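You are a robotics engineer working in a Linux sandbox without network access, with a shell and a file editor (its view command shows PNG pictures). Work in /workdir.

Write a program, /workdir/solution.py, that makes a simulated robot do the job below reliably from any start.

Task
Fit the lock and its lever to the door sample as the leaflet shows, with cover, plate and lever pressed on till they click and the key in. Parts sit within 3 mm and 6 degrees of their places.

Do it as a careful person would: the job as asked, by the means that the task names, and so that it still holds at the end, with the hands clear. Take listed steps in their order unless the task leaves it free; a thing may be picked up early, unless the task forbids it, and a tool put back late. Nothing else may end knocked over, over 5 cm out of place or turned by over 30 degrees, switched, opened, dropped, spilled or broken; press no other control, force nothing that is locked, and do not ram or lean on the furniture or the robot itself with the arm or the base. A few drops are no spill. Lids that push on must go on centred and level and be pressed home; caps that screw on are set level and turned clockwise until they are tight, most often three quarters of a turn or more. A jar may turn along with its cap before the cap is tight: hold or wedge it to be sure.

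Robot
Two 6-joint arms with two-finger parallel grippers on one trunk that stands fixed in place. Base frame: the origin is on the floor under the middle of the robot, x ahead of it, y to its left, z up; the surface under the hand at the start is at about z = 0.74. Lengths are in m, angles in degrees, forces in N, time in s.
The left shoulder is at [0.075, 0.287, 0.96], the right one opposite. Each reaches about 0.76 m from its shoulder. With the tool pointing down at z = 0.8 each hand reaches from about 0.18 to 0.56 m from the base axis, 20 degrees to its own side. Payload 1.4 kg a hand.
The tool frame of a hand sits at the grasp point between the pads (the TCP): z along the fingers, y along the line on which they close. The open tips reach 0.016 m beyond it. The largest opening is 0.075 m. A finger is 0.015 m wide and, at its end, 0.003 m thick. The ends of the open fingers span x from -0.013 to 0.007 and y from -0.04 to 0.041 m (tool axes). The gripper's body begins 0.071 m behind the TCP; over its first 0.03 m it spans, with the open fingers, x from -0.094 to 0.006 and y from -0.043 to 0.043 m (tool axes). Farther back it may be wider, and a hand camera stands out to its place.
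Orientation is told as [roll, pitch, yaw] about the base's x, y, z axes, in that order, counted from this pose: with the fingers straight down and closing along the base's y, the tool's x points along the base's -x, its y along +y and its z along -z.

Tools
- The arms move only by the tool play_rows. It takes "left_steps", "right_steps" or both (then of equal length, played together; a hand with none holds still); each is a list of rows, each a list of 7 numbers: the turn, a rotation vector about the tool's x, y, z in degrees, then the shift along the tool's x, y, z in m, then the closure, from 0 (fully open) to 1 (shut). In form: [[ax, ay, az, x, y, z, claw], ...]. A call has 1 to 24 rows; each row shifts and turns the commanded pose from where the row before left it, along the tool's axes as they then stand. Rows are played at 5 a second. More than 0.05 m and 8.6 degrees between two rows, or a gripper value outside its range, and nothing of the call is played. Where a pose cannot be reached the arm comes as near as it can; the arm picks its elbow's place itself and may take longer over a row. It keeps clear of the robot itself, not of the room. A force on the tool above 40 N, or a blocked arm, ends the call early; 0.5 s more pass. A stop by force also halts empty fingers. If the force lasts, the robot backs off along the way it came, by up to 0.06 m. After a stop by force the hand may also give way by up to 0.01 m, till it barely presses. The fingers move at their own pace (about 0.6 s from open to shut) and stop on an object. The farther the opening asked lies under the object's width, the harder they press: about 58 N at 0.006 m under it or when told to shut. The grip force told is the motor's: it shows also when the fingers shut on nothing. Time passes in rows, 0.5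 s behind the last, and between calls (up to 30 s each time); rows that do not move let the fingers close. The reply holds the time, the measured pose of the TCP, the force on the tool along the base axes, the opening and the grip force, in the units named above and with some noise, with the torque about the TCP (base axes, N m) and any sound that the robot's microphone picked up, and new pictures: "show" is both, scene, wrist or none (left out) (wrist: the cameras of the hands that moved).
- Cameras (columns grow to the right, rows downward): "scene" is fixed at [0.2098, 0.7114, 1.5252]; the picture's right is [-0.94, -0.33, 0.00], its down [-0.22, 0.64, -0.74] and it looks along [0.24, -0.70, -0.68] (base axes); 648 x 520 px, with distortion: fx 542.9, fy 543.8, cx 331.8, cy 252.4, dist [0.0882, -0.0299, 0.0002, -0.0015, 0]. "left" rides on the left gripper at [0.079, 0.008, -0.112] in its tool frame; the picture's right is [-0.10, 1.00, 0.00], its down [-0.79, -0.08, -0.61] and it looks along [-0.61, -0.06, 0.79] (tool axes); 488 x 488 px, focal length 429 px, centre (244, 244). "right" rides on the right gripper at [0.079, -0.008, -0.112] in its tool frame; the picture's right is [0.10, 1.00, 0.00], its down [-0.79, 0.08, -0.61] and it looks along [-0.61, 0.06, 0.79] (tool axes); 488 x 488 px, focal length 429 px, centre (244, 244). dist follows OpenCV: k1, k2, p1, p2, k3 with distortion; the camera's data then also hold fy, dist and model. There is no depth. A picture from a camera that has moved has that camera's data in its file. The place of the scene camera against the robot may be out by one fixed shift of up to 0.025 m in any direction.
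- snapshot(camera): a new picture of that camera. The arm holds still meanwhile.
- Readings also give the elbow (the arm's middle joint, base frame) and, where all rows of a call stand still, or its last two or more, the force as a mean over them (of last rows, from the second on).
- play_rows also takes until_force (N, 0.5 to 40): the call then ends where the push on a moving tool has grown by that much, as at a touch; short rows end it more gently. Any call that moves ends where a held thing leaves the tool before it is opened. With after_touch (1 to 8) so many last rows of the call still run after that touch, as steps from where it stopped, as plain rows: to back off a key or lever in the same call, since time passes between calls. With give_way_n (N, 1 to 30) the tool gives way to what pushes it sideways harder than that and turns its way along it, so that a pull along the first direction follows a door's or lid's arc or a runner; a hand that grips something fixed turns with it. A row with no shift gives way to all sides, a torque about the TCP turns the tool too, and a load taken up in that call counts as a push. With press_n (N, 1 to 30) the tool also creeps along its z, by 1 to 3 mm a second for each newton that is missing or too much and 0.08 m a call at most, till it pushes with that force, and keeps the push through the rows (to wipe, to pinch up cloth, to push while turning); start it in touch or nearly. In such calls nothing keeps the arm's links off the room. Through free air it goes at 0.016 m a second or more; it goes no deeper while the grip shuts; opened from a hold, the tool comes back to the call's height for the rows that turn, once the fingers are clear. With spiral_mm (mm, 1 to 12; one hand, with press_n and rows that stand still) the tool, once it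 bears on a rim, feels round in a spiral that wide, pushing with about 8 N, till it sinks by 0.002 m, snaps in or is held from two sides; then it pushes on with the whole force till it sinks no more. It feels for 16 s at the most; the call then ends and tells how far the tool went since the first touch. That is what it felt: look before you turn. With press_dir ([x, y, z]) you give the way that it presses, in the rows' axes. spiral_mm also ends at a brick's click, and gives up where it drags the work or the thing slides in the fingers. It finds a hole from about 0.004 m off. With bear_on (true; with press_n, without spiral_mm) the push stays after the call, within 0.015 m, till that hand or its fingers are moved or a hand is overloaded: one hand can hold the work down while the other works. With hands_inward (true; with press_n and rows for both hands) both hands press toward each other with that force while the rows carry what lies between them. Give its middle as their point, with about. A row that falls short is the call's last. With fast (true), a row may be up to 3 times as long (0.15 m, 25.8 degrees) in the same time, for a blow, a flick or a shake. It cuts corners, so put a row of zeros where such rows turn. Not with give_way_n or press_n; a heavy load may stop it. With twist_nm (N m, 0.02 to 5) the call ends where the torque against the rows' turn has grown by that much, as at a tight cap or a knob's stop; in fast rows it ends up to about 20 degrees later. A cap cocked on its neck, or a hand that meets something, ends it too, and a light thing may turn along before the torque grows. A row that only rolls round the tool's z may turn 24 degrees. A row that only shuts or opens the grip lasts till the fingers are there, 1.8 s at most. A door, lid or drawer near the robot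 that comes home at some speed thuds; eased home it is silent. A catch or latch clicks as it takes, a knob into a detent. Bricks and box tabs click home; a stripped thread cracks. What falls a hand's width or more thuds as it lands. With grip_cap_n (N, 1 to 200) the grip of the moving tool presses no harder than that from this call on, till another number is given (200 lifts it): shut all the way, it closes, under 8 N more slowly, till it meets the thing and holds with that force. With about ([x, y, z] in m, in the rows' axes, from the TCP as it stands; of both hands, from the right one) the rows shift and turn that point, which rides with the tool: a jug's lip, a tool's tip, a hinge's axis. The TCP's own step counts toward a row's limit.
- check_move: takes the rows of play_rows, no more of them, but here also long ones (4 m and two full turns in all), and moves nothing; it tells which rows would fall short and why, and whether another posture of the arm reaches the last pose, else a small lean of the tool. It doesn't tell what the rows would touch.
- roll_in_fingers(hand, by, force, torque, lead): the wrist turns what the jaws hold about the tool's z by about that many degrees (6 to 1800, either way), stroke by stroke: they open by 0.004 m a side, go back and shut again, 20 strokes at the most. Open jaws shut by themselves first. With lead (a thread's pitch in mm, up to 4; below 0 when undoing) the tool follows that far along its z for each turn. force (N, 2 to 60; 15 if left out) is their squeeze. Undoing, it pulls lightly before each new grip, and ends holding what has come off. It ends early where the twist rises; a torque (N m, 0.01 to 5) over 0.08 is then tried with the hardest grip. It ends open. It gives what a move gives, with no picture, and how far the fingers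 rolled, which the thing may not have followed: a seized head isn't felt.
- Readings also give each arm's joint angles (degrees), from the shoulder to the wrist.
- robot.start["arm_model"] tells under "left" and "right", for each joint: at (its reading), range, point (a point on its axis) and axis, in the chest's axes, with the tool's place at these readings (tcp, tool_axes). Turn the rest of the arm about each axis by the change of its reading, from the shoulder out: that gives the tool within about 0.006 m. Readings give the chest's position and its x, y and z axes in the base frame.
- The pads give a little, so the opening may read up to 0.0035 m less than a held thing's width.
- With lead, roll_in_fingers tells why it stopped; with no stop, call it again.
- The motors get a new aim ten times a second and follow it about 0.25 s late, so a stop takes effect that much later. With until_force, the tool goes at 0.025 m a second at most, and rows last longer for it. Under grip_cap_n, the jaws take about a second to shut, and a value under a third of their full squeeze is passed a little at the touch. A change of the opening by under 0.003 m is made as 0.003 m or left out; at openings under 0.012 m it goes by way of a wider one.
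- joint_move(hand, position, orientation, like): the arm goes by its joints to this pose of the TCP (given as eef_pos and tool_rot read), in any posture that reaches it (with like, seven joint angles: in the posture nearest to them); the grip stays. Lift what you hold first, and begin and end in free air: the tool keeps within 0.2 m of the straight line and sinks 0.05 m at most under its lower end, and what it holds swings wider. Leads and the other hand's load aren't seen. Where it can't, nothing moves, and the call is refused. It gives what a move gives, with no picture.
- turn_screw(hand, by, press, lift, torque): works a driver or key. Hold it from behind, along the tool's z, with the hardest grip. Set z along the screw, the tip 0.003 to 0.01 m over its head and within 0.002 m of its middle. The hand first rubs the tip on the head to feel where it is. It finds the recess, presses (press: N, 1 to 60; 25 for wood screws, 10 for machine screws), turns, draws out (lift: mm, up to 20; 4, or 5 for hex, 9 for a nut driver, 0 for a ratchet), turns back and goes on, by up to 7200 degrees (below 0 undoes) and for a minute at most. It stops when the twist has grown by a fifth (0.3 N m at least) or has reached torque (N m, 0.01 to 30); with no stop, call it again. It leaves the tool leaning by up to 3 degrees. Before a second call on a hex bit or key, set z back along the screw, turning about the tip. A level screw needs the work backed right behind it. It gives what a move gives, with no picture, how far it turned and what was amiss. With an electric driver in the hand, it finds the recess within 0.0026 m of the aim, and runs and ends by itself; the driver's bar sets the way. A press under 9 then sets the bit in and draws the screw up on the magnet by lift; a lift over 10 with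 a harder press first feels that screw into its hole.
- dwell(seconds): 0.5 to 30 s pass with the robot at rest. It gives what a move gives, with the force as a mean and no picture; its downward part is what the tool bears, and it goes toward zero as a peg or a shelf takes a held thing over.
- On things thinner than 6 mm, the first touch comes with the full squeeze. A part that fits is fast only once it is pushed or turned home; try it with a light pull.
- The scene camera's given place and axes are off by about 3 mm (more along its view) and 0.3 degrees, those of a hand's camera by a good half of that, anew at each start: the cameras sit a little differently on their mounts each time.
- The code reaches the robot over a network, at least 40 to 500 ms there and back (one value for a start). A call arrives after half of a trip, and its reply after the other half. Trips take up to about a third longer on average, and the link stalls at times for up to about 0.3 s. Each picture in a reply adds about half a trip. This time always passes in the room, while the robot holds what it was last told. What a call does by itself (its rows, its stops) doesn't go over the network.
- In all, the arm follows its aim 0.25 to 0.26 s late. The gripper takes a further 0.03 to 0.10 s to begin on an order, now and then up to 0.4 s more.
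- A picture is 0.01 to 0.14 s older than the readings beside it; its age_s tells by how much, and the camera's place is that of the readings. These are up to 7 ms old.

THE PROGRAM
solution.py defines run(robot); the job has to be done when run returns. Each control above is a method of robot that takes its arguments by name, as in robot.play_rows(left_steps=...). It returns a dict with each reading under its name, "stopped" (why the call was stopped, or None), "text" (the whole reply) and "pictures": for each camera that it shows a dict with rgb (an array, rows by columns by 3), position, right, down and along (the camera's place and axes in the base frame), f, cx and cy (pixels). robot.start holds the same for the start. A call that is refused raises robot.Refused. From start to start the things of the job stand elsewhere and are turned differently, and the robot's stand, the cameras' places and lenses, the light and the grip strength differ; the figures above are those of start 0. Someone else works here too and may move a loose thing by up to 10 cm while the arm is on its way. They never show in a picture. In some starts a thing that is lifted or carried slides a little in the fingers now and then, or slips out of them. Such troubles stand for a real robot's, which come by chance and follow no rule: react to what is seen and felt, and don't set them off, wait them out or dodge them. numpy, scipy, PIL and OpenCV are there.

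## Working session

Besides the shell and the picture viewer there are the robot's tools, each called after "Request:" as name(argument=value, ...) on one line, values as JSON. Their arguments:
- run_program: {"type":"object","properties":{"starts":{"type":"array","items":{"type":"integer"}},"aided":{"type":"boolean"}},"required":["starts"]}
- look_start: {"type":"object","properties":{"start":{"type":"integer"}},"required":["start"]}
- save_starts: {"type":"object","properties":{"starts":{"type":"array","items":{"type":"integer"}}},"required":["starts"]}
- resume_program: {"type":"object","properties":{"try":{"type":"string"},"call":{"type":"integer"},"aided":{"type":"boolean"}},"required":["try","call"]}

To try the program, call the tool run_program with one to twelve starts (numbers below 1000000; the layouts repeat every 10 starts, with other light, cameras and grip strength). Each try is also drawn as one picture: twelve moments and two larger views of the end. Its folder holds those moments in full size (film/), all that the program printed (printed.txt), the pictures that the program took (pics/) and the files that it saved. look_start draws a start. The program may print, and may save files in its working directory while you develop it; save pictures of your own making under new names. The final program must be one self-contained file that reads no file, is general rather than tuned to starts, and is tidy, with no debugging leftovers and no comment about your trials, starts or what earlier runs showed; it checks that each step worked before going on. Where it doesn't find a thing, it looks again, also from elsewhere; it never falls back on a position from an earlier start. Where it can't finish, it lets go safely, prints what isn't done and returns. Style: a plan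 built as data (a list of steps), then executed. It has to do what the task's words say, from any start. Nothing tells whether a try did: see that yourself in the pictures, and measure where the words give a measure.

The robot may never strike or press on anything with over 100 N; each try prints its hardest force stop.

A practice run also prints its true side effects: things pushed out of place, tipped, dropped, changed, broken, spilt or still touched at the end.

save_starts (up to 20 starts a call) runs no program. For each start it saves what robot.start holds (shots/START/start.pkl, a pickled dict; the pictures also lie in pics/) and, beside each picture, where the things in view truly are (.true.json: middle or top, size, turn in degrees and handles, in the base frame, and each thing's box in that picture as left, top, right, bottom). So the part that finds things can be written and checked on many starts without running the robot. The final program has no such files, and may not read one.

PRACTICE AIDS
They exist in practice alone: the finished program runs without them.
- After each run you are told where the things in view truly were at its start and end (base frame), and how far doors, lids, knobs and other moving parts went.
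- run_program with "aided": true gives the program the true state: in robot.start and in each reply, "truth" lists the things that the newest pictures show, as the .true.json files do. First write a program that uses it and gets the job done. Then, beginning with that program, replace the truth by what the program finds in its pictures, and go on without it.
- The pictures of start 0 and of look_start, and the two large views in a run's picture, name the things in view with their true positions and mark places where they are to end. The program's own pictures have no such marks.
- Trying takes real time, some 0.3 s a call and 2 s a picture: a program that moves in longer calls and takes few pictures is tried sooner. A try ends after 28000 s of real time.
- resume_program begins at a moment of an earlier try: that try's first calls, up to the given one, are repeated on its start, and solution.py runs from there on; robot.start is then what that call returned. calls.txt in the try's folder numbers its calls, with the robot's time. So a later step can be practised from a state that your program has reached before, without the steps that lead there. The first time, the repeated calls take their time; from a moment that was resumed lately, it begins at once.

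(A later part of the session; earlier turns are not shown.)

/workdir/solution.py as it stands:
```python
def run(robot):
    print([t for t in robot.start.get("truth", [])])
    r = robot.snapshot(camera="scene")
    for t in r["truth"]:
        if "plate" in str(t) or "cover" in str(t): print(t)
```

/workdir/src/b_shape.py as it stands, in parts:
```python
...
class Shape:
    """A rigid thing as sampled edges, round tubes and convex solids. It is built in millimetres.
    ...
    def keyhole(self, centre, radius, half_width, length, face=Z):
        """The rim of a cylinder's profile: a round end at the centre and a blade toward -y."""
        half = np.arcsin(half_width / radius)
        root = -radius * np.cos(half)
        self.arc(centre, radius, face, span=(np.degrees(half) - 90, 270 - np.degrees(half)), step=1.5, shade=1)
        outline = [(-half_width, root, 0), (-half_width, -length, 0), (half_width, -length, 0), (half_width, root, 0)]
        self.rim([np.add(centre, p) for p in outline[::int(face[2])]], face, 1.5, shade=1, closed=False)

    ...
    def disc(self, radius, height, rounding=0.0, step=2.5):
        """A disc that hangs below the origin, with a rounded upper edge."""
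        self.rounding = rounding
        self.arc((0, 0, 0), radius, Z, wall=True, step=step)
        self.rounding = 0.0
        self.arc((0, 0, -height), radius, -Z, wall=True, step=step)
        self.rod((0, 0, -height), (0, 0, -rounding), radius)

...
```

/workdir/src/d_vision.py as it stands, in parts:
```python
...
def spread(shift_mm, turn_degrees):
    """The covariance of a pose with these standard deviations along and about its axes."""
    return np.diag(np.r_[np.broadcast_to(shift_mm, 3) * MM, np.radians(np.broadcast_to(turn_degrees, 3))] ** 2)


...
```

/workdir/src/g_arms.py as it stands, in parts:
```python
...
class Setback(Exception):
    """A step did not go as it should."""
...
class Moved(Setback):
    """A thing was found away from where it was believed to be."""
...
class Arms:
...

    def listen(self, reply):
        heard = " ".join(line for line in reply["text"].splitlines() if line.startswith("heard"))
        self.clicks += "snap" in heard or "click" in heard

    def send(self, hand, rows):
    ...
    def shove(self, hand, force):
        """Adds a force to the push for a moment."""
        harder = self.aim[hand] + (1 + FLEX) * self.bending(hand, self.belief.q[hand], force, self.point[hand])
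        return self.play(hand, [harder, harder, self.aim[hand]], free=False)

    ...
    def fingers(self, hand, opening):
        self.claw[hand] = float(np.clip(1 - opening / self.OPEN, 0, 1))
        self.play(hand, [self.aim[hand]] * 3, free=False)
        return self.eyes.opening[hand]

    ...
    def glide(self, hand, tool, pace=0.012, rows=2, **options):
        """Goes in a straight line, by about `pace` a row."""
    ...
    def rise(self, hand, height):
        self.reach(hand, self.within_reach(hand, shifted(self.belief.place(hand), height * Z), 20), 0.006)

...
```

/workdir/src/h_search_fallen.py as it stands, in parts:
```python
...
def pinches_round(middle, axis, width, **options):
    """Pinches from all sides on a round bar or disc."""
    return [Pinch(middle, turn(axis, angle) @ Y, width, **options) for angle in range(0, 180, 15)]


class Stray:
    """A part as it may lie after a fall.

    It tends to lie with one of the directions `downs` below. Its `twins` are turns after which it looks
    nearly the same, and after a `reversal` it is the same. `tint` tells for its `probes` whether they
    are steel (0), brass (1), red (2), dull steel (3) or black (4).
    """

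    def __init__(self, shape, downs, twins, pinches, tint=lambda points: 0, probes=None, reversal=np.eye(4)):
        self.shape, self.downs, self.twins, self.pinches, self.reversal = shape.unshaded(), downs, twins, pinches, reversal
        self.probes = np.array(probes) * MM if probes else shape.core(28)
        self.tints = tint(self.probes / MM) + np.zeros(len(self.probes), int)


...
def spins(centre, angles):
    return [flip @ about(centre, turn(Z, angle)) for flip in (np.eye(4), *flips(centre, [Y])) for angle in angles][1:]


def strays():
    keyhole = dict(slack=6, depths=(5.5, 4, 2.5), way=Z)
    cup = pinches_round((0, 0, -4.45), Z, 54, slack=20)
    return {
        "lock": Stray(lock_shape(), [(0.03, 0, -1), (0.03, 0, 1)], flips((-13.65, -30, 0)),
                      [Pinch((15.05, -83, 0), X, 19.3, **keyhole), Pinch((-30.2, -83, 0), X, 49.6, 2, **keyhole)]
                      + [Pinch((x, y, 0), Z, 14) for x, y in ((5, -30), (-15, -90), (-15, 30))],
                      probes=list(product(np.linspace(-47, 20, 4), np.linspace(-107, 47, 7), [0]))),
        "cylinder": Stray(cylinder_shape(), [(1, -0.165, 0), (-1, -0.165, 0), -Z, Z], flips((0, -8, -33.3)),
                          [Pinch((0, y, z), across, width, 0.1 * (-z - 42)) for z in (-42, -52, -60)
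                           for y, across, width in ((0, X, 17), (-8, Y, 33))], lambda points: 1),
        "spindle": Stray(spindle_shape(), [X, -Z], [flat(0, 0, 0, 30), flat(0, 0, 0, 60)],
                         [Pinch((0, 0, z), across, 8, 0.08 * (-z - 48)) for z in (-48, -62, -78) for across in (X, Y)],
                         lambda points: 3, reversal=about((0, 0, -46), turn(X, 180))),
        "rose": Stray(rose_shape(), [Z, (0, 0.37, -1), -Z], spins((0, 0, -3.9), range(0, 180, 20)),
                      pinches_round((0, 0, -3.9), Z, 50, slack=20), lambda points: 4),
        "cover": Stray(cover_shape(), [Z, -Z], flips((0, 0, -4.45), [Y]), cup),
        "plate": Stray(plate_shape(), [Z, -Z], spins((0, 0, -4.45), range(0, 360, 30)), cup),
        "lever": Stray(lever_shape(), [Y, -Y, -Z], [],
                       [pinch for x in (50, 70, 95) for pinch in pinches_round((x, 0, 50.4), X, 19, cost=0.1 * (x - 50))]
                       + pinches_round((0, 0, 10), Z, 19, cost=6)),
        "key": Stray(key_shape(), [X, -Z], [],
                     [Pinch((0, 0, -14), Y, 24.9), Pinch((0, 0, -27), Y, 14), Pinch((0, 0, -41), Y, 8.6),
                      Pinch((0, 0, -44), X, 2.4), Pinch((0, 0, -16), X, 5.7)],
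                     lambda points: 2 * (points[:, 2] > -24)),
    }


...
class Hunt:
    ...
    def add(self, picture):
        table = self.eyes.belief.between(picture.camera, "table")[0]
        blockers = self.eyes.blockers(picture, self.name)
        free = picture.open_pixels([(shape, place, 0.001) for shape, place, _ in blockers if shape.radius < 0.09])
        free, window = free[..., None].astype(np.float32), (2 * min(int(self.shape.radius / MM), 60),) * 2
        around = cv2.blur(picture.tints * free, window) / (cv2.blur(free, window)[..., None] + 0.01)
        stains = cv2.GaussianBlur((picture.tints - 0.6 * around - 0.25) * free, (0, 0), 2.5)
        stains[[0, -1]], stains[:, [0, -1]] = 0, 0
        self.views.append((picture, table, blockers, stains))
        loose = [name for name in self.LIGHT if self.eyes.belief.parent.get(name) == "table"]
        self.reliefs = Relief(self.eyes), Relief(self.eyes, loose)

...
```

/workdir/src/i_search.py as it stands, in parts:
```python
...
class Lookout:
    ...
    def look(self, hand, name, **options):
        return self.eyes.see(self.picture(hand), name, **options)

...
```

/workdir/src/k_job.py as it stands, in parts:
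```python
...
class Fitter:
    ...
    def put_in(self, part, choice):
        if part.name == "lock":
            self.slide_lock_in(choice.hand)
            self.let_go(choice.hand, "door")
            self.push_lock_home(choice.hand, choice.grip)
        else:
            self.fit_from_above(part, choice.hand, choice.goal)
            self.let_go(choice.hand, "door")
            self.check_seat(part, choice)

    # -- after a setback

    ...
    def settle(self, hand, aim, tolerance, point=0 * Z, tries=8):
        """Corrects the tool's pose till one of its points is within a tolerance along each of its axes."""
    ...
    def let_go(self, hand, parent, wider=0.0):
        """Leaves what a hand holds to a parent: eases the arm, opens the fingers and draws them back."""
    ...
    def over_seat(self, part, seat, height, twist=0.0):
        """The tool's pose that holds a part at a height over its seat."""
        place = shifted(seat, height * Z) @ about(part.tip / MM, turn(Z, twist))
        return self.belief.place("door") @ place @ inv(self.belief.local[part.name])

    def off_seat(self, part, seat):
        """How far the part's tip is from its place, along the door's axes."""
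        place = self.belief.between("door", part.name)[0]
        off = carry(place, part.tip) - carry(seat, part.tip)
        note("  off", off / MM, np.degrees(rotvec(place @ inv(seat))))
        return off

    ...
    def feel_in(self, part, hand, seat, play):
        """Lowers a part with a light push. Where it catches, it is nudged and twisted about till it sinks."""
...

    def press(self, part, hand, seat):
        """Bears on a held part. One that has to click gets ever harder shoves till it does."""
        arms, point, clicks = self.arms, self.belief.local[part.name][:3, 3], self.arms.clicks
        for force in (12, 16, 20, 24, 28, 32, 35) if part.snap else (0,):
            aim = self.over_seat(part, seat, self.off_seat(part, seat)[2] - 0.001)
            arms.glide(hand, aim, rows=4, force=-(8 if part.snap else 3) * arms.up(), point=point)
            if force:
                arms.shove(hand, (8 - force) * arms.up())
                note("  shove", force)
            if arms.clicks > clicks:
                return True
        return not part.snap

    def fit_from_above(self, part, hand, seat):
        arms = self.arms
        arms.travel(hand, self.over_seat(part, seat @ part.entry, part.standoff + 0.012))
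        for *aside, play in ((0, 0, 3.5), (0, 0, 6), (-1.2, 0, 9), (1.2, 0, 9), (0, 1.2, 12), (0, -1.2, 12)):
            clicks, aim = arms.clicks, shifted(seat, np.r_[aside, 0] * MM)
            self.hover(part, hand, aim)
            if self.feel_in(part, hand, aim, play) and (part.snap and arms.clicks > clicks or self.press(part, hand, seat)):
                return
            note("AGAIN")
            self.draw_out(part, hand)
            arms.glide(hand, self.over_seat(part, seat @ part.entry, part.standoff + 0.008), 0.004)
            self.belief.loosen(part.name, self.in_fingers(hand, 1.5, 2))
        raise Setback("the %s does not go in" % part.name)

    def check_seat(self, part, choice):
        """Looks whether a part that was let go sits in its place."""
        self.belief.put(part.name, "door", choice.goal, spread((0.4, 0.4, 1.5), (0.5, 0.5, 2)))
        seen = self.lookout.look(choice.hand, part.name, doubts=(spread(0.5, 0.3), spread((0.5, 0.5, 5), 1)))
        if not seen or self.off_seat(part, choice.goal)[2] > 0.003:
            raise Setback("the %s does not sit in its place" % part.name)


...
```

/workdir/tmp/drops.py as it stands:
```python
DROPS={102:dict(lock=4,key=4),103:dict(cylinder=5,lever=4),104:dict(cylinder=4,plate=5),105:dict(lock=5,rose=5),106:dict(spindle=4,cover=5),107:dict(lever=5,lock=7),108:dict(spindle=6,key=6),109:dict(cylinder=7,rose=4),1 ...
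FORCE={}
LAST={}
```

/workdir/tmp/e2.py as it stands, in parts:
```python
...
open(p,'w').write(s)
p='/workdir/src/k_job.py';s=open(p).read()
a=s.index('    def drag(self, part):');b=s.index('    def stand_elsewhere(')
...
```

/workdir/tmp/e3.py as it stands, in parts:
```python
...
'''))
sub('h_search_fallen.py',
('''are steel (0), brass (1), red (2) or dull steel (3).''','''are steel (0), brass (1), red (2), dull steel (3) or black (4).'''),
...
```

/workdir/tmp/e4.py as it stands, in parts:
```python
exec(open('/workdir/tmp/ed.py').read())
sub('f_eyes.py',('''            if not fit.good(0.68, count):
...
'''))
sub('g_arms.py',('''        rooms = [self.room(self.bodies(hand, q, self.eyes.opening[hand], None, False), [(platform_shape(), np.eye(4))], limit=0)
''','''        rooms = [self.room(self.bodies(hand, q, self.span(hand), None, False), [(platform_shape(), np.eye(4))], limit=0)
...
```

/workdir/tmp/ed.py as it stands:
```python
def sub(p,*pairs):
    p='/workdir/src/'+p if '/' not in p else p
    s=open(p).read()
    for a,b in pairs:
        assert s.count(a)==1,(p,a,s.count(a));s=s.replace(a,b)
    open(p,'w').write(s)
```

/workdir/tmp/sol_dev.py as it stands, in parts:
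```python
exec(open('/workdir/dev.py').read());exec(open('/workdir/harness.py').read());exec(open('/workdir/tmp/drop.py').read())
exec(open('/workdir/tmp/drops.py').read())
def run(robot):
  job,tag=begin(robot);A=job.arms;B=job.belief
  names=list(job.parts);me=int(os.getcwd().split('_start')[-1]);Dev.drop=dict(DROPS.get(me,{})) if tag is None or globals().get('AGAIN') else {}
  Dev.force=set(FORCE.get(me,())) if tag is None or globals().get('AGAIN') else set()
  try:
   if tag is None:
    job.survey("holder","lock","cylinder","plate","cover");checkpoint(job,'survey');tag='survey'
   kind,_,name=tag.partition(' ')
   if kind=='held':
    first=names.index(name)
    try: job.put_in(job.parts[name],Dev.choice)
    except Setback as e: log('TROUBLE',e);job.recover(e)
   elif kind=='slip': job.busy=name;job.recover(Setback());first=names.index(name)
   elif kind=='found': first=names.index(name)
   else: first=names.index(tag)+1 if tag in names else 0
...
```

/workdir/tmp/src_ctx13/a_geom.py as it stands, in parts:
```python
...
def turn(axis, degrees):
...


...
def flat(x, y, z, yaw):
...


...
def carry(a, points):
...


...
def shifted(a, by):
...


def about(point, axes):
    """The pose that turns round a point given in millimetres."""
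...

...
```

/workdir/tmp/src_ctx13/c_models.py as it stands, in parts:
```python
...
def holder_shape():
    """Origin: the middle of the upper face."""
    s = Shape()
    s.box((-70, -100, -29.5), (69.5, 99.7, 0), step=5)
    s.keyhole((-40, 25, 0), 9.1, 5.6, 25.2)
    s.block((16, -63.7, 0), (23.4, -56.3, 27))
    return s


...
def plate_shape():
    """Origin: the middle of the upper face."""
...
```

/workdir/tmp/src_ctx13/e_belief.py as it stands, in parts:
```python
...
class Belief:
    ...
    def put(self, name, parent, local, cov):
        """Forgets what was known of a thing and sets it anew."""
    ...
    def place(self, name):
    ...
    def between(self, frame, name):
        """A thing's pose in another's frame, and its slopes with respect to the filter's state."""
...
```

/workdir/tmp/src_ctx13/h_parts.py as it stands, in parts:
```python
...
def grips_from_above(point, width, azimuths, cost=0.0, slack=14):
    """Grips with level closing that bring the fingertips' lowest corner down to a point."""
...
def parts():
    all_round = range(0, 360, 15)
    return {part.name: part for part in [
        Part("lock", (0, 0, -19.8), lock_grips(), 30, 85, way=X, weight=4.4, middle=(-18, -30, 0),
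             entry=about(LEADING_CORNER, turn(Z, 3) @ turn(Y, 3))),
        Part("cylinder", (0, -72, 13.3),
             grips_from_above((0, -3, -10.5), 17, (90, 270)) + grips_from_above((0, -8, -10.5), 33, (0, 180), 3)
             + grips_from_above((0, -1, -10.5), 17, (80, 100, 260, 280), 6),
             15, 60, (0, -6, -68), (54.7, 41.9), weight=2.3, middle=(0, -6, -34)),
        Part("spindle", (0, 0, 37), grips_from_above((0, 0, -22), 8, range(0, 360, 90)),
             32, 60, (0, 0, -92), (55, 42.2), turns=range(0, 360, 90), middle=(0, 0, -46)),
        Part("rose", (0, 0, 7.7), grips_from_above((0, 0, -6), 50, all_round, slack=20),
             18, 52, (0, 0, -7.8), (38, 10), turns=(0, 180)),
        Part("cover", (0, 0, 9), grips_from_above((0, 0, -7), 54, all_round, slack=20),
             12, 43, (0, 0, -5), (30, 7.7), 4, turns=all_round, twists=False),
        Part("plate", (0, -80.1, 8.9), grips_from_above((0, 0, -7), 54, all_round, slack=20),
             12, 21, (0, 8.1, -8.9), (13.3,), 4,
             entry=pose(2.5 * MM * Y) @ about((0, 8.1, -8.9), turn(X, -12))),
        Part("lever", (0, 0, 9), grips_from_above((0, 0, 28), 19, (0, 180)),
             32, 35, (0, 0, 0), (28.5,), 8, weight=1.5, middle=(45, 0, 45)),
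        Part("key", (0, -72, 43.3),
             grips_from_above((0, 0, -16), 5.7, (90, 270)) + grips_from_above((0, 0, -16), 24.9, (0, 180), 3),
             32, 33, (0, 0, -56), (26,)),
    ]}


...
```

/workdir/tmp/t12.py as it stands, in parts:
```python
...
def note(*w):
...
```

```bash
cd /workdir && grep -B8 -A6 "heard: pop" runs/044_start64/log.txt | cut -c1-150; grep -B3 -A3 -h "heard: snap" runs/058_start9[0-3]/log.txt | grep "heard" | cut -c1-100 | head -5; grep -n "heard" runs/059_start102/calls.txt | head; sed -n 1,92p src/a_geom.py
```

```text
440.7   off [ 0.7 -0.1  1.1] [-0.8 -0.6  0.2]
440.7   off [ 0.7 -0.1  1.1] [-0.8 -0.6  0.2]
443.7   shove 12
443.7   off [1.5 1.1 1.3] [-0.1 -0.6 -0.1]
447.1   shove 16
447.1   off [1.3 1.2 0.8] [-0.  -0.5  0.1]
450.9 CALL 238 play_rows {} F [-4.0, 1.4, 6.7] heard: snap
450.9   shove 20
452.6 CALL 239 play_rows {} F [-3.8, -0.5, -0.2] heard: pop
456.4   pic 57 r door 0.67/91 s3 [-0.5 -0.2 -1.1 -0.1  0.3  0.1]
456.4   pic 57 r plate 0.79/146 s3 [ 0.2 -0.5  1.8  0.2  0.1 -1.5]
456.4   off [ 0.4 -0.   1.7] [ 0.2  0.1 -1.4]
458.5 CALL 243 dwell {'seconds': 0.5} F [-1.1, -0.3, -0.9] 
458.5 CHECKPOINT 243 plate
458.5 TAKE lever right 14.386318523372665 [ 6.4  0.  -7.7] 0.019
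403.8 CALL 212 play_rows {} F [0.3, 0.6, 8.1] heard: snap
462.3 CALL 253 play_rows {} F [0.0, -1.0, 7.1] heard: snap
521.3 CALL 296 play_rows {} F [2.6, 1.2, 5.8] heard: snap
325.8 CALL 173 play_rows {} F [3.1, 1.1, 8.3] heard: snap
438.3 CALL 235 play_rows {} F [-2.2, -0.9, 6.2] heard: snap
from contextlib import suppress
from copy import copy
from functools import lru_cache
from itertools import combinations, islice, product

import numpy as np
import cv2
from scipy.spatial import ConvexHull
from scipy.spatial.transform import Rotation

MM = 0.001
X, Y, Z = np.eye(3)


# ---------------------------------------------------------------- poses

def unit(v):
    v = np.asarray(v, float)
    return v / np.linalg.norm(v, axis=-1, keepdims=True)


def rot(vector):
    """The rotation matrix of a rotation vector in radians."""
    return cv2.Rodrigues(np.asarray(vector, float))[0]


def turn(axis, degrees):
    return rot(np.asarray(axis, float) * np.radians(degrees))


def rotvec(matrix):
    return Rotation.from_matrix(matrix[:3, :3]).as_rotvec()


def pose(place=(0, 0, 0), axes=None):
    result = np.eye(4)
    result[:3, 3] = place
    if axes is not None:
        result[:3, :3] = axes
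    return result


def flat(x, y, z, yaw):
    return pose((x, y, z), turn(Z, yaw))


def lying_on(down):
    """The least turn that brings a direction to point down."""
    return Rotation.align_vectors([-Z], [down])[0]


def inv(a):
    return pose(-a[:3, :3].T @ a[:3, 3], a[:3, :3].T)


def carry(a, points):
    return np.asarray(points, float) @ a[:3, :3].T + a[:3, 3]


def nudge(six):
    """The pose of a small shift (first three) and turn (last three)."""
    return pose(six[:3], rot(six[3:6]))


def six_of(a):
    return np.r_[a[:3, 3], rotvec(a)]


def yaw_of(a):
    return np.degrees(np.arctan2(a[1, 0] - a[0, 1], a[0, 0] + a[1, 1]))


def tilt_of(a):
    return np.degrees(np.arccos(np.clip(a[2, 2], -1, 1)))


def wrap(degrees, period=360.0):
    return (degrees + period / 2) % period - period / 2


def shifted(a, by):
    return pose(a[:3, 3] + by, a[:3, :3])


def about(point, axes):
    """The pose that turns round a point given in millimetres."""
    return pose((np.eye(3) - axes) @ point * MM, axes)


def apart(a, b):
    """The distance and the angle in degrees between two poses."""
    return np.linalg.norm(a[:3, 3] - b[:3, 3]), np.degrees(np.linalg.norm(rotvec(inv(a) @ b)))
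```

```bash
cd /workdir && rm -rf tmp/src_ctx14 && cp -r src tmp/src_ctx14 && cat > tmp/e1.py <<'E'
exec(open('/workdir/tmp/ed.py').read())
sub('c_models.py',('''    """Origin: the middle of the upper face."""
    s = Shape()
    s.cup(27, 8.9, 1.7)
    for z, face in ((0, Z), (-1.2, -Z)):
        s.keyhole(''','''    """Origin: the middle of the upper face. The lower face looks the same."""
    s = Shape()
    s.disc(27, 8.9, 1.0)
    for z, face in ((0, Z), (-8.9, -Z)):
        s.keyhole('''))
sub('h_search_fallen.py',('''        "plate": Stray(plate_shape(), [Z, -Z], spins((0, 0, -4.45), range(0, 360, 30)), cup),''',
'''        "plate": Stray(plate_shape(), [-Z], [flat(0, 0, 0, spin) for spin in range(30, 360, 30)], disc,
                       reversal=about((0, 0, -4.45), turn(Y, 180))),'''),
('''    cup = pinches_round(''','''    disc = pinches_round('''),('''[Y]), cup),''','''[Y]), disc),'''),
('''and after a `reversal` it is the same.''','''and after a `reversal` it looks quite the same.'''),
('''        self.views.append((picture, table, blockers, stains))
''','''        self.views = self.views[-11:] + [(picture, table, blockers, stains)]
'''))
sub('h_parts.py',('''grips_from_above((0, 0, -16), 5.7, (90, 270)) + grips_from_above((0, 0, -16), 24.9, (0, 180), 3),''',
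'''grips_from_above((0, 0, -16), 24.9, (0, 180)) + grips_from_above((0, 0, -16), 5.7, (90, 270), 3),'''))
sub('g_arms.py',('''    def listen(self, reply):
''','''    def listen(self, reply):
        """Counts the parts that have clicked home and have not popped out again."""
'''),('''        self.clicks += "snap" in heard or "click" in heard
''','''        self.clicks += heard.count("snap") + heard.count("click") - heard.count("pop")
'''))
sub('k_job.py',('''        else:
            self.fit_from_above(part, choice.hand, choice.goal)
            self.let_go(choice.hand, "door")
            self.check_seat(part, choice)
''','''            return
        clicks = self.arms.clicks
        self.fit_from_above(part, choice.hand, choice.goal)
        self.let_go(choice.hand, "door")
        if part.name in ("cover", "plate") and self.arms.clicks <= clicks:
            self.press_with_fingertips(part, choice)
        self.check_seat(part, choice)
        if part.snap and self.arms.clicks <= clicks:
            if part.name == "plate" and part.name in self.lookout.strayed:
                upturned = self.belief.between("table", part.name)[0] @ self.strays[part.name].reversal
                self.belief.put(part.name, "table", upturned, spread(0.5, 1))
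                raise Moved("the plate does not click and seems to have fallen upside down")
            raise Setback("the %s does not click" % part.name)
'''),
('''    def press(self, part, hand, seat):
        """Bears on a held part. One that has to click gets ever harder shoves till it does."""
        arms, point, clicks = self.arms, self.belief.local[part.name][:3, 3], self.arms.clicks
        for force in (12, 16, 20, 24, 28, 32, 35) if part.snap else (0,):
            aim = self.over_seat(part, seat, self.off_seat(part, seat)[2] - 0.001)
            arms.glide(hand, aim, rows=4, force=-(8 if part.snap else 3) * arms.up(), point=point)
            if force:
                arms.shove(hand, (8 - force) * arms.up())
                note("  shove", force)
            if arms.clicks > clicks:
                return True
        return not part.snap
''','''    def bear(self, hand, aim, point, force):
        """Bears down with a point of the tool, at the height at which it is, over where an aim would have it."""
        up = self.arms.up()
        height = (carry(self.belief.place(hand), point) - carry(aim, point)) @ up
        note("  bear", (carry(self.belief.place(hand), point) - carry(aim, point)) / MM)
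        self.arms.glide(hand, shifted(aim, (height - 0.001) * up), rows=4, force=-force * up, point=point)

    def press(self, hand, aim, point):
        """Gives ever harder shoves till there is a click."""
        arms, clicks = self.arms, self.arms.clicks
        for force in (12, 16, 20, 24, 28, 32):
            self.bear(hand, aim, point, 8)
            if arms.clicks <= clicks:
                arms.shove(hand, (8 - force) * arms.up())
                note("  shove", force)
            if arms.clicks > clicks:
                return

    def press_with_fingertips(self, part, choice):
        """Presses a flat part that was let go, with a fingertip on either side of its hole."""
        arms, hand, tool = self.arms, choice.hand, choice.grip.tool

        def aim(height):
            return self.belief.place("door") @ shifted(choice.goal @ tool, (height + 0.007) * Z)
        arms.fingers(hand, 0.038)
        self.lookout.look(hand, part.name)
        self.settle(hand, aim(0.008), 0.0015)
        arms.glide(hand, aim(0.001), 0.002, force=-3 * arms.up(), point=inv(tool)[:3, 3])
        self.press(hand, aim(0), carry(inv(tool), -0.007 * Z))
        arms.glide(hand, self.belief.place(hand), rows=4, free=False)
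        arms.rise(hand, 0.025)
        arms.fingers(hand, choice.grip.opening)
'''),
('''            if self.feel_in(part, hand, aim, play) and (part.snap and arms.clicks > clicks or self.press(part, hand, seat)):
                return
''','''            if self.feel_in(part, hand, aim, play):
                home, point = self.over_seat(part, seat, 0), self.belief.local[part.name][:3, 3]
                if not part.snap:
                    self.bear(hand, home, point, 3)
                elif arms.clicks <= clicks:
                    self.press(hand, home, point)
                return
'''),
('''        arms.glide(hand, aim(0.001), 0.002, force=-3 * arms.up(), point=inv(tool)[:3, 3])
        self.press(hand, aim(0), carry(inv(tool), -0.007 * Z))
''','''        arms.glide(hand, aim(0.001), 0.002, force=-3 * arms.up(), point=tips)
        self.press(hand, aim(0), tips)
'''),
('''        arms, hand, tool = self.arms, choice.hand, choice.grip.tool

        def aim(height):
            return self.belief.place("door") @ shifted(choice.goal @ tool, (height + 0.007) * Z)
''','''        arms, hand, tool = self.arms, choice.hand, shifted(choice.grip.tool, 0.007 * Z)
        tips = inv(tool)[:3, 3]

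        def aim(height):
            return self.belief.place("door") @ shifted(choice.goal, height * Z) @ tool
'''))
E
python tmp/e1.py; cp tmp/sol_dev.py solution.py; echo "DROPS={};FORCE={};LAST={102:'plate',113:'plate'}" > tmp/drops.py; echo 059_start102/ck_342.pkl >> resume.txt;  echo 059_start113/ck_242.pkl >> resume.txt; python -c "exec(open('dev.py').read());print(len(strays()))"; grep -n "def hang" -A8 src/e_belief.py; grep -n "def put" -A10 src/e_belief.py
```

```text
8
135:    def hang(self, name, parent):
136-        """Gives a thing another parent where it stands."""
137-        self.local[name], slopes = self.between(parent, name)
138-        change = np.eye(len(self.cov))
139-        change[self.slot[name]] = slopes
140-        self.cov = change @ self.cov @ change.T
141-        self.parent[name] = parent
142-
143-    def moved(self, hand, read, trail=0.0):
123:    def put(self, name, parent, local, cov):
124-        """Forgets what was known of a thing and sets it anew."""
125-        if name not in self.slot:
126-            self.extend(name, cov)
127-        rows = self.slot[name]
128-        self.cov[rows], self.cov[:, rows] = 0, 0
129-        self.cov[rows, rows] = cov
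130-        self.parent[name], self.local[name] = parent, local
131-
132-    def loosen(self, name, cov):
133-        self.cov[self.slot[name], self.slot[name]] += cov
```

Request:
resume_program(try="059_start102", call=342)

```text
start 102: the program ran to its end; ended at 770 s after 45 calls; force stops 0; side effects: none; picture: runs/061_start102/film.png
truly, at the start (base frame, m): mortise lock middle [0.456, 0.195, 0.771], turned -84.0 degrees; lock cylinder middle [0.672, -0.51, 0.774], turned 144.0 degrees; handle rose middle [0.45, -0.374, 0.769], turned -72.0 degrees; door key middle [0.421, -0.51, 0.772], turned -72.0 degrees; rose cover middle [0.571, 0.201, 0.745], turned -119.0 degrees; keyhole plate middle [0.354, -0.073, 0.744], turned 92.0 degrees; door lever middle [0.532, -0.473, 0.798], turned -72.0 degrees; lock rest middle [0.466, 0.196, 0.752], turned -84.0 degrees; fittings holder middle [0.44, -0.44, 0.768], turned -72.0 degrees
truly, at the end (base frame, m): mortise lock middle [0.509, -0.105, 0.786], turned -90.0 degrees; lock cylinder middle [0.529, -0.155, 0.786], turned -90.0 degrees; square spindle middle [0.53, -0.075, 0.798], turned -90.0 degrees; door key middle [0.421, -0.51, 0.772], turned -72.0 degrees; rose cover middle [0.53, -0.075, 0.812], turned -146.0 degrees; keyhole plate middle [0.53, -0.155, 0.812], turned -90.0 degrees; door lever middle [0.532, -0.473, 0.798], turned -72.0 degrees; fittings holder middle [0.44, -0.44, 0.768], turned -72.0 degrees; drain frame middle [0.435, 0.565, 0.76], turned -90.0 degrees; lock rest middle [0.466, 0.195, 0.752], turned -83.0 degrees; dip tube middle [0.535, 0.432, 0.761], turned -90.0 degrees; trap cup middle [0.542, 0.515, 0.772], turned -90.0 degrees
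```

Request:
resume_program(try="059_start113", call=242)

```text
start 113: the program ran to its end; ended at 756 s after 118 calls; force stops 0; side effects: none; picture: runs/062_start113/film.png
truly, at the start (base frame, m): mortise lock middle [0.61, 0.215, 0.771], turned -94.0 degrees; lock cylinder middle [0.596, -0.238, 0.774], turned -128.0 degrees; square spindle middle [0.437, -0.283, 0.791], turned -88.0 degrees; handle rose middle [0.507, -0.295, 0.769], turned -88.0 degrees; door key middle [0.442, -0.417, 0.772], turned -88.0 degrees; rose cover middle [0.458, 0.278, 0.745], turned 146.0 degrees; keyhole plate middle [0.345, -0.101, 0.744], turned -118.0 degrees; door lever middle [0.558, -0.413, 0.798], turned -88.0 degrees; fittings holder middle [0.479, -0.356, 0.768], turned -88.0 degrees
truly, at the end (base frame, m): mortise lock middle [0.509, -0.055, 0.786], turned -90.0 degrees; lock cylinder middle [0.53, -0.105, 0.786], turned -90.0 degrees; square spindle middle [0.53, -0.025, 0.798], turned -90.0 degrees; handle rose middle [0.53, -0.025, 0.806], turned -90.0 degrees; door key middle [0.441, -0.418, 0.772], turned -88.0 degrees; rose cover middle [0.53, -0.025, 0.812], turned 72.0 degrees; keyhole plate middle [0.53, -0.105, 0.812], turned -90.0 degrees; door lever middle [0.558, -0.413, 0.798], turned -88.0 degrees; drain grate middle [0.431, 0.485, 0.76], turned -90.0 degrees; grate rest middle [0.431, 0.485, 0.749], turned -90.0 degrees; fittings holder middle [0.479, -0.356, 0.768], turned -88.0 degrees; dip tube middle [0.535, 0.482, 0.761], turned -90.0 degrees; drain frame middle [0.435, 0.615, 0.76], turned -90.0 degrees; trap cup middle [0.542, 0.565, 0.772], turned -90.0 degrees
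```

```bash
cd /workdir && for d in 061_start102 062_start113; do grep -v "settle\| door \| holder " runs/$d/log.txt | cut -c1-150 | tail -n +4; echo; done
```

```text
714.7   off [-1.2  1.4  7.3] [-12.3   0.3   0. ]
716.1   off [-1.  -2.1  6.4] [-13.2   0.   -0.1]
718.2   off [ 0.1 -0.5  1.6] [-1.   0.1  0.1]
718.2   off [ 0.1 -0.5  1.6] [-1.   0.1  0.1]
718.2   bear [ 0.2 -0.4  1.8]
720.9   shove 12
720.9   bear [0.5 0.7 2.9]
723.9   shove 16
723.9   bear [-0.1  0.5  2.3]
727.1   shove 20
727.1   bear [-0.3  0.1  1.2]
730.9   shove 24
730.9   bear [0.2 0.2 1.6]
734.8   shove 28
734.8   bear [0.8 0.1 1.7]
738.7   shove 32
745.0   pic 85 r plate 0.69/141 s6 [-0.1 -0.   0.1 -0.4 -0.5  0.2]
749.7   bear [-0.1 -0.1  3.1]
752.3   shove 12
752.3   bear [ 0.4 -0.9  4.4]
755.4   shove 16
755.4   bear [-0.4 -0.3  4.4]
758.5 CALL 381 play_rows {} F [-4.7, -1.5, 7.4] heard: snap
758.5   shove 20
763.4   pic 86 r plate 0.77/133 s4 [ 0.1 -0.4 -0.3 -0.6 -0.5 -0.1]
763.4   off [ 0.2 -0.3  0.2] [-0.3 -0.3 -0.1]
765.1 CALL 386 dwell {'seconds': 0.5} F [-0.1, 0.3, -1.0] 
765.1 CHECKPOINT 386 plate
769.6 DONE

535.2   off [-0.3  3.6 11. ] [-11.8  -0.2  -0. ]
536.8   off [ 0.1 -1.3  7.4] [-12.6   0.1  -0.3]
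539.1   off [-0.4 -1.7  0.7] [-0.6  0.2  0. ]
539.1   off [-0.4 -1.7  0.7] [-0.6  0.2  0. ]
539.1   bear [-0.3 -1.6  0.8]
542.3   shove 12
542.3   bear [0.1 0.1 0.2]
545.8   shove 16
545.8   bear [ 0.3 -0.5  0.4]
549.3   shove 20
549.3   bear [ 0.6 -0.5  0.5]
553.6   shove 24
553.6   bear [ 0.3 -0.3  0.4]
558.0   shove 28
558.0   bear [ 0.8 -0.3  0.8]
562.4   shove 32
569.6   pic 64 r plate 0.69/142 s2 [-0.7 -0.  -0.7  0.1  0.1  0. ]
575.6   bear [-3.6 -1.7  0.7]
578.8   shove 12
578.8   bear [-3.1 -1.5  0.5]
582.3   shove 16
582.3   bear [-2.8 -1.6  0.9]
585.9   shove 20
585.9   bear [-2.6 -1.7  0.8]
590.2   shove 24
590.2   bear [-2.9 -1.8  0.7]
594.5   shove 28
594.5   bear [-2.8 -1.9  0.7]
598.1 CALL 287 play_rows {} F [0.5, 0.4, 1.7] stopped in row 6 (right hand): the arm was blocked (hand on something outside); the commanded pose is no
598.1   shove 32
605.7   pic 65 r plate 0.73/140 s3 [-0.6 -1.   0.1  0.2 -0.1  0.1]
605.7   off [-0.1 -0.2 -0.4] [ 0.2 -0.2  0.1]
605.7 TROUBLE the plate does not click and seems to have fallen upside down
610.3 TAKE plate right 34.26283754366345 [0.  1.7 9.9] 0.054
631.6   pic 66 r plate 0.84/148 s7 [ 1.  -1.   1.3  1.6 -0.1 -0.1]
634.3   pic 67 r plate 0.80/121 s1 [ 0.2  0.2  1.1 -0.   0.2  0. ]
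639.6   pic 68 r plate 0.67/153 s2 [-0.1 -0.3  0.1 -0.2  0.5 -0.2]
642.2 closed 52.5 54.0 [-0.2 -0.  -1.2 -0.5 -0.2  0. ]
644.2   pic 69 r plate 0.78/143 s0 [-0.   0.4 -0.9 -0.5 -0.6  0. ]
644.2 in hand [-0.5  0.1 -0.5  0.  -0.7  0.1] 1.0957879955156598
659.5   pic 70 r plate 0.77/143 s10 [-0.2  0.4 -0.6 -1.  -1.1  0.3]
659.5 TAKE plate left 11.004138770777935 [ 6.8 -1.8 -7.1] 0.054
665.2   pic 71 l plate 0.80/131 s6 [-0.6 -1.6 -1.   0.5  0.3  0. ]
668.1   pic 72 l plate 0.74/145 s2 [ 0.5 -0.3 -0.   0.3  0.1  0.1]
673.4   pic 73 l plate 0.83/134 s4 [ 0.3  0.4 -0.4  0.1  0.3  0. ]
675.8 closed 52.5 54.0 [-0.1  0.   0.7  0.  -0.2  0.3]
695.6   pic 74 l plate 0.82/143 s0 [ 0.8 -0.2 -0.2 -0.   0.1  0. ]
695.6 in hand [ 0.3 -0.   0.2  0.  -0.3  0.3] 0.26699489101557317
697.8 CALL 330 dwell {'seconds': 0.5} F [0.7, -0.9, -0.1] 
697.8 CHECKPOINT 330 held plate
706.8   pic 75 l plate 0.82/143 s0 [-0.  -0.1 -0.  -0.  -0.1 -0.1]
711.6   pic 76 l plate 0.86/143 s0 [-0.  -0.  -0.  -0.1 -0.1 -0.2]
716.3   pic 77 l plate 0.87/142 s0 [ 0.2 -0.1 -0.   0.1 -0.   0. ]
720.6   off [-0.   2.9 11.3] [-12.2  -0.1   0.2]
722.2   off [-1.  -2.8  9.6] [-13.3  -0.1  -0.6]
724.5   off [-0.6 -2.9  4.1] [-1.1  0.2 -0.1]
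724.5   off [-0.6 -2.9  4.1] [-1.1  0.2 -0.1]
724.5   bear [-0.4 -2.8  4.2]
727.6   shove 12
727.6   bear [ 1.1 -3.   2.7]
731.4   shove 16
731.4   bear [ 1.7 -3.2  2.1]
735.8   shove 20
735.8   bear [ 1.8 -2.6  2.7]
740.1 CALL 353 play_rows {} F [-1.4, 2.2, 6.8] heard: snap
740.1   shove 24
745.6   pic 78 l plate 0.76/139 s1 [ 0.2 -0.3 -0.  -0.  -0.3  0.2]
745.6   off [ 0.  -0.1  0.1] [-0.  -0.2  0.2]
747.8 CALL 358 dwell {'seconds': 0.5} F [0.7, -0.7, 1.2] 
747.8 CHECKPOINT 358 plate
755.8 DONE
```

```bash
cd /workdir && sed -i 's/arms.fingers(hand, 0.038)/arms.fingers(hand, 0.037)/' src/k_job.py
sed -n 46,92p runs/059_start102/log.txt | grep -v "settle\| door \| holder " | cut -c1-150; echo; grep -B22 -A3 "INSIST" runs/059_start107/log.txt | grep -v "settle\| door \| holder " | cut -c1-150; grep -c INSIST runs/05[1-9]*/log.txt | grep -v ":0"
```

```text
195.7 HUNT lock [437.1 208.   31.4] [-0.  0. 10.] merit 250 q 0.67 clear 3 afloat 0.5 proof 1.0 None
202.6 CALL 64 dwell {'seconds': 0.5} F [0.1, 0.0, 0.7] 
202.6 CHECKPOINT 64 found lock
202.6 TAKE lock left 29.716214454228847 [ 0.  -3.4 -9.4] 0.0193
213.8   pic 23 l lock 0.71/153 s0 [ 0.2 -0.6  0.   0.2  0.2 -0.3]
216.2   pic 24 l lock 0.71/142 s1 [ 0.   0.4 -0.  -0.2 -0.2 -0.1]
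219.2   pic 25 l lock 0.69/130 s2 [-0.   0.5 -0.4  0.1 -0.1  0.1]
222.2   pic 26 l lock 0.69/119 s3 [-0.1  0.2  0.3 -0.1 -0.3  0.1]
226.2 closed 19.2 19.3 [ 1.3 -0.   1.   0.1  0.1 -0. ]
228.5   pic 27 l lock 0.70/90 s36 [ -0.5  -3.3 -22.1 -14.9  -0.5   0.4]
228.5 in hand [-1.6  0.1  0.5  0.6 15.   0.1] 5.970089341794937
241.5   pic 28 l lock 0.75/92 s1643 [  0.1  -2.7 -18.1 -11.9   0.5  -0.2]
256.1   pic 29 l lock 0.78/92 s7 [ 0.1  0.1 -0.6 -0.4 -0.4 -0.1]
256.1 TAKE lock right 10.608342423802188 [ 9.1 -3.4 -2.3] 0.019743561921808536
263.4   pic 30 r lock 0.68/343 s18 [ 1.4 -0.2 -3.5 -0.7  0.2  0. ]
266.0   pic 31 r lock 0.69/318 s7 [ 0.8  0.6 -0.4 -0.2 -0.1 -0.2]
270.4   pic 32 r lock 0.73/271 s8 [ 0.8  0.4 -0.2 -0.3 -0.1 -0.1]
272.6 closed 20.0 19.743561921808535 [-0.5 -0.   0.2 -0.2 -0.1  0.3]
286.7   pic 33 r lock 0.78/119 s268 [ -7.1  19.  -11.4   2.9  13.7  21.2]
286.7 in hand [-0.8  0.7 -1.6 12.4 21.1  7.2] 3.906386742999147
289.0 CALL 104 dwell {'seconds': 0.5} F [0.4, -0.2, -5.6] 
289.0 CHECKPOINT 104 held lock
289.0 INSIST -21.004947805704262 [0, np.float64(-0.02864003395133724)]
289.0 TROUBLE the right hand cannot reach where it is needed
311.0   pic 34 r lock 0.74/107 s1 [-0.3  0.2 -0.3  0.1  0.2  0.1]

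208.8 CHECKPOINT 76 held lock
224.4   pic 24 r lock 0.64/198 s260 [-0.9  1.6 -4.3  0.8  5.   2.5]
228.1   pic 25 r lock 0.79/199 s21 [ 1.1 -0.4 -1.4 -0.2  1.2 -1.1]
232.3   corner [-0.6  1.9 -2.7] [-0.9  3.7  2.7]
233.6   corner [ 0.7  3.5 -5.9] [-0.7  4.1  3.1]
234.8   corner [ 1.2  4.9 -3.4] [-0.2  3.9  3. ]
236.1   corner [ 3.5  5.7 -1. ] [-0.2  3.3  3.2]
237.4   corner [ 4.7  3.8 -0.4] [-0.1  3.2  2.7]
237.4   corner [ 4.7  3.8 -0.4] [-0.1  3.2  2.7]
241.6   corner [ 1.2 -2.6  3. ] [-1.  -0.5  0.5]
243.8   corner [-1.1 -7.8  4.5] [-0.6 -1.6 -2.4]
245.9   corner [-0.6 -7.4  5.5] [-0.6 -1.8 -2.3]
248.0   corner [-0.9 -7.6  6.8] [-1.  -1.7 -2.4]
250.2   corner [-1.3 -7.8  7.6] [-0.8 -1.6 -2.7]
252.2   corner [-1.2 -7.8  7. ] [-0.5 -1.8 -2.7]
254.3   corner [-1.3 -7.9  7.2] [-0.6 -1.8 -2.7]
256.4   corner [-1.6 -8.1  7.3] [-0.6 -2.2 -2.9]
258.3   corner [-1.5 -8.4  7.8] [-0.7 -1.8 -2.7]
260.3   corner [-1.5 -8.4  7.8] [-0.6 -1.8 -2.7]
264.3   pic 26 r lock 0.64/164 s34 [ 0.1  0.1 -1.7 -0.1  1.8 -0.4]
264.3 INSIST 3.539367689215375 [0, np.float64(-0.007160280014379704)]
264.3 TROUBLE the right hand cannot reach where it is needed
271.9   pic 27 r lock 0.58/137 s3 [-0.4  0.4 -0.1  0.1  0.1  0.4]
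runs/058_start101/log.txt:7
runs/059_start102/log.txt:1
runs/059_start107/log.txt:1
runs/059_start109/log.txt:1
```

```bash
cd /workdir && echo "DROPS={};FORCE={};LAST={}" > tmp/drops.py; cp tmp/sol_dev.py solution.py; cat tmp/sum.sh; grep -n "DROP\|HUNT\|TROUBLE\|RAKE\|raked\|SETBACK\|TAKE" runs/059_start105/log.txt | cut -c1-150
```

```text
#!/bin/bash
for d in /workdir/runs/$1_start*; do echo "== $(basename $d) $(grep -E 'CHECKPOINT' $d/log.txt | grep -v -e held -e found | awk '{printf "%s:%d ", substr($4,1,3), $1}')"; grep -E "TROUBLE|SETBACK|LOOKALIKE|INSIST|AGAIN|DROP|blocked|DONE|HUNT|RAKE|excess [1-9]" $d/log.txt | sed 's/  */ /g; s/; the commanded.*//; s/play_rows {} //' | cut -c1-${3:-170} | head -${2:-12}; done
21: 77.0 TAKE lock left 23.958429437657394 [ 9.5  0.7 -3.1] 0.020510080373786942
33:103.9 DROP lock 5
34:103.9 TROUBLE the lock slipped out of the fingers
39:122.5 HUNT lock [652.  226.8  31.8] [ -0.3   0.  -10. ] merit 202 q 0.62 clear 3 afloat -1.0 proof 1.0 None
42:130.0 RAKE lock left 5.848716362813253 [ -6.9 -39.4   0. ] [ 6.  -3.5 -7.1]
48:141.6   raked [ -4.4 -45.5   0.1]
49:145.5 TROUBLE the lock could not be picked up where it lay
55:160.2 HUNT lock [639.  192.4  31.9] [ -0.3   0.1 -10. ] merit 215 q 0.64 clear 3 afloat -0.7 proof 1.0 None
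58:167.3 RAKE lock left 8.474176520379334 [ 30.6 -25.7   0. ] [ 6.3  0.  -7.7]
65:182.7   raked [  6.6  -3.6 -11.4]
66:192.6 TROUBLE the lock could not be picked up where it lay
72:207.8 HUNT lock [649.1 185.8  31.5] [  0.3  -0.4 -10. ] merit 57 q 0.46 clear 2 afloat -1.4 proof 1.0 None
76:221.1 HUNT lock [648.  186.8  31.8] [  0.5  -0.3 -10. ] merit 101 q 0.47 clear 3 afloat -2.0 proof 1.0 None
81:243.8 HUNT lock [648.2 186.5  30.8] [  0.6  -0.4 -10. ] merit 111 q 0.46 clear 3 afloat -3.2 proof 1.0 None
86:268.3 HUNT lock [647.6 186.7  32.6] [ -0.1  -0.5 -10. ] merit 233 q 0.53 clear 4 afloat 0.4 proof 1.0 None
91:294.6 HUNT lock [670.3 228.2  30.8] [ 2.1 -1.5 -9.7] merit -220 q 0.29 clear 0 afloat -3.7 proof 1.0 None
97:319.5 HUNT lock [602.2 185.2  69.9] [-3.3  6.5 -6.8] merit -111 q 0.31 clear 0 afloat -3.5 proof 1.0 None
101:341.7 HUNT lock [684.6   3.9  68.4] [ 5.3  3.7 -7.6] merit 49 q 0.44 clear 1 afloat -1.1 proof 1.0 None
105:362.5 HUNT lock [ 469.8 -375.6   78.6] [-8.2 -3.  -5. ] merit 24 q 0.55 clear 1 afloat -6.0 proof 1.0 None
108:386.1 HUNT lock [ 568.1 -544.2   39.5] [-7.4 -0.2  6.7] merit 7 q 0.42 clear 0 afloat -0.2 proof 1.0 None
114:416.1 HUNT lock [615.5 236.5  32.8] [ 0.1  0.2 10. ] merit -121 q 0.31 clear 0 afloat 15.8 proof 1.0 None
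117:443.7 HUNT lock [524.5 556.9  52.4] [-8.5  2.1 -4.9] merit -25 q 0.31 clear 0 afloat -6.5 proof 1.0 None
120:460.4 HUNT lock [475.9 472.3  40.3] [ 1.9  1.4 -9.7] merit -37 q 0.37 clear 0 afloat 8.1 proof 1.0 None
123:478.8 HUNT lock [648.3 187.4  32.5] [ -0.1  -0.4 -10. ] merit 371 q 0.71 clear 6 afloat 0.4 proof 1.0 None
126:492.1 RAKE lock left 9.161594267707871 [ 30.6 -25.7   0. ] [ 6.3  0.  -7.7]
133:514.7   raked [ 36.  -33.5   1.5]
134:519.9 TROUBLE the lock could not be picked up where it lay
140:534.7 HUNT lock [693.1 166.8  29.9] [  0.2   0.1 -10. ] merit 201 q 0.62 clear 3 afloat -0.3 proof 1.0 None
143:541.5 RAKE lock left 8.650792348793075 [ 12.2 -68.9   0. ] [ 7.6  0.  -6.5]
150:555.6   raked [ 13.3 -80.1  -0.9]
151:560.9 TROUBLE the lock could not be picked up where it lay
158:575.1 HUNT lock [699.2 104.8  21.1] [ 0.8 -0.7 -9.9] merit -0 q 0.40 clear 0 afloat 0.8 proof 1.0 None
164:594.5 HUNT lock [671.  108.1  49.6] [-5.2 -3.3 -7.9] merit -67 q 0.37 clear 0 afloat -6.6 proof 1.0 None
168:625.2 HUNT lock [680.9  27.   60.3] [4.2 4.4 8. ] merit -27 q 0.41 clear 1 afloat -13.0 proof 1.0 None
174:646.8 HUNT lock [671.6  46.   63.8] [ 5.4 -3.4 -7.7] merit -36 q 0.36 clear 0 afloat -2.1 proof 1.0 None
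178:663.8 HUNT lock [613.8 136.8  94.9] [-3.7  5.   7.8] merit -59 q 0.37 clear 1 afloat 6.8 proof 1.0 None
182:692.3 HUNT lock [708.6  96.3  34.8] [  0.3  -0.4 -10. ] merit -40 q 0.36 clear 1 afloat 0.0 proof 1.0 table
188:713.3 HUNT lock [671.3  80.7  53.2] [ 6.9 -2.   7. ] merit 47 q 0.44 clear 2 afloat -0.5 proof 1.0 None
193:737.2 HUNT lock [675.8  74.9  64.2] [ 6.6 -1.7  7.3] merit -83 q 0.36 clear 0 afloat 14.2 proof 1.0 None
196:758.3 HUNT lock [681.9  47.4  50. ] [ 4.6 -2.7 -8.5] merit -8 q 0.40 clear 2 afloat -5.7 proof 1.0 None
201:780.8 HUNT lock [ 669.6 -351.4   87.6] [-0.4 -1.1  9.9] merit 70 q 0.48 clear 1 afloat -14.3 proof 1.0 None
203:802.5 HUNT lock [ 680.3 -527.    84.9] [-6.9  4.6 -5.5] merit -20 q 0.39 clear 0 afloat -7.7 proof 1.0 None
207:831.1 HUNT lock [682.2 -40.8  61.4] [-2.1 -5.6 -8. ] merit -63 q 0.34 clear 0 afloat -5.1 proof 1.0 None
213:854.1 HUNT lock [628.3 122.5  82.6] [ 4.7 -4.4  7.7] merit -17 q 0.38 clear 0 afloat 0.6 proof 1.0 None
216:875.5 HUNT lock [525.1 555.7  53.9] [-9.8  1.1 -1.5] merit -10 q 0.34 clear 0 afloat -1.1 proof 1.0 None
219:898.1 HUNT lock [482.9 508.7  29.2] [ 1.2  1.2 -9.9] merit -13 q 0.35 clear 0 afloat 1.3 proof 1.0 None
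223:917.5 HUNT lock [705.9 100.1  27.7] [ 1.4 -0.1 -9.9] merit -69 q 0.35 clear 0 afloat 0.0 proof 1.0 table
224:917.5 SETBACK the lock is lost
```

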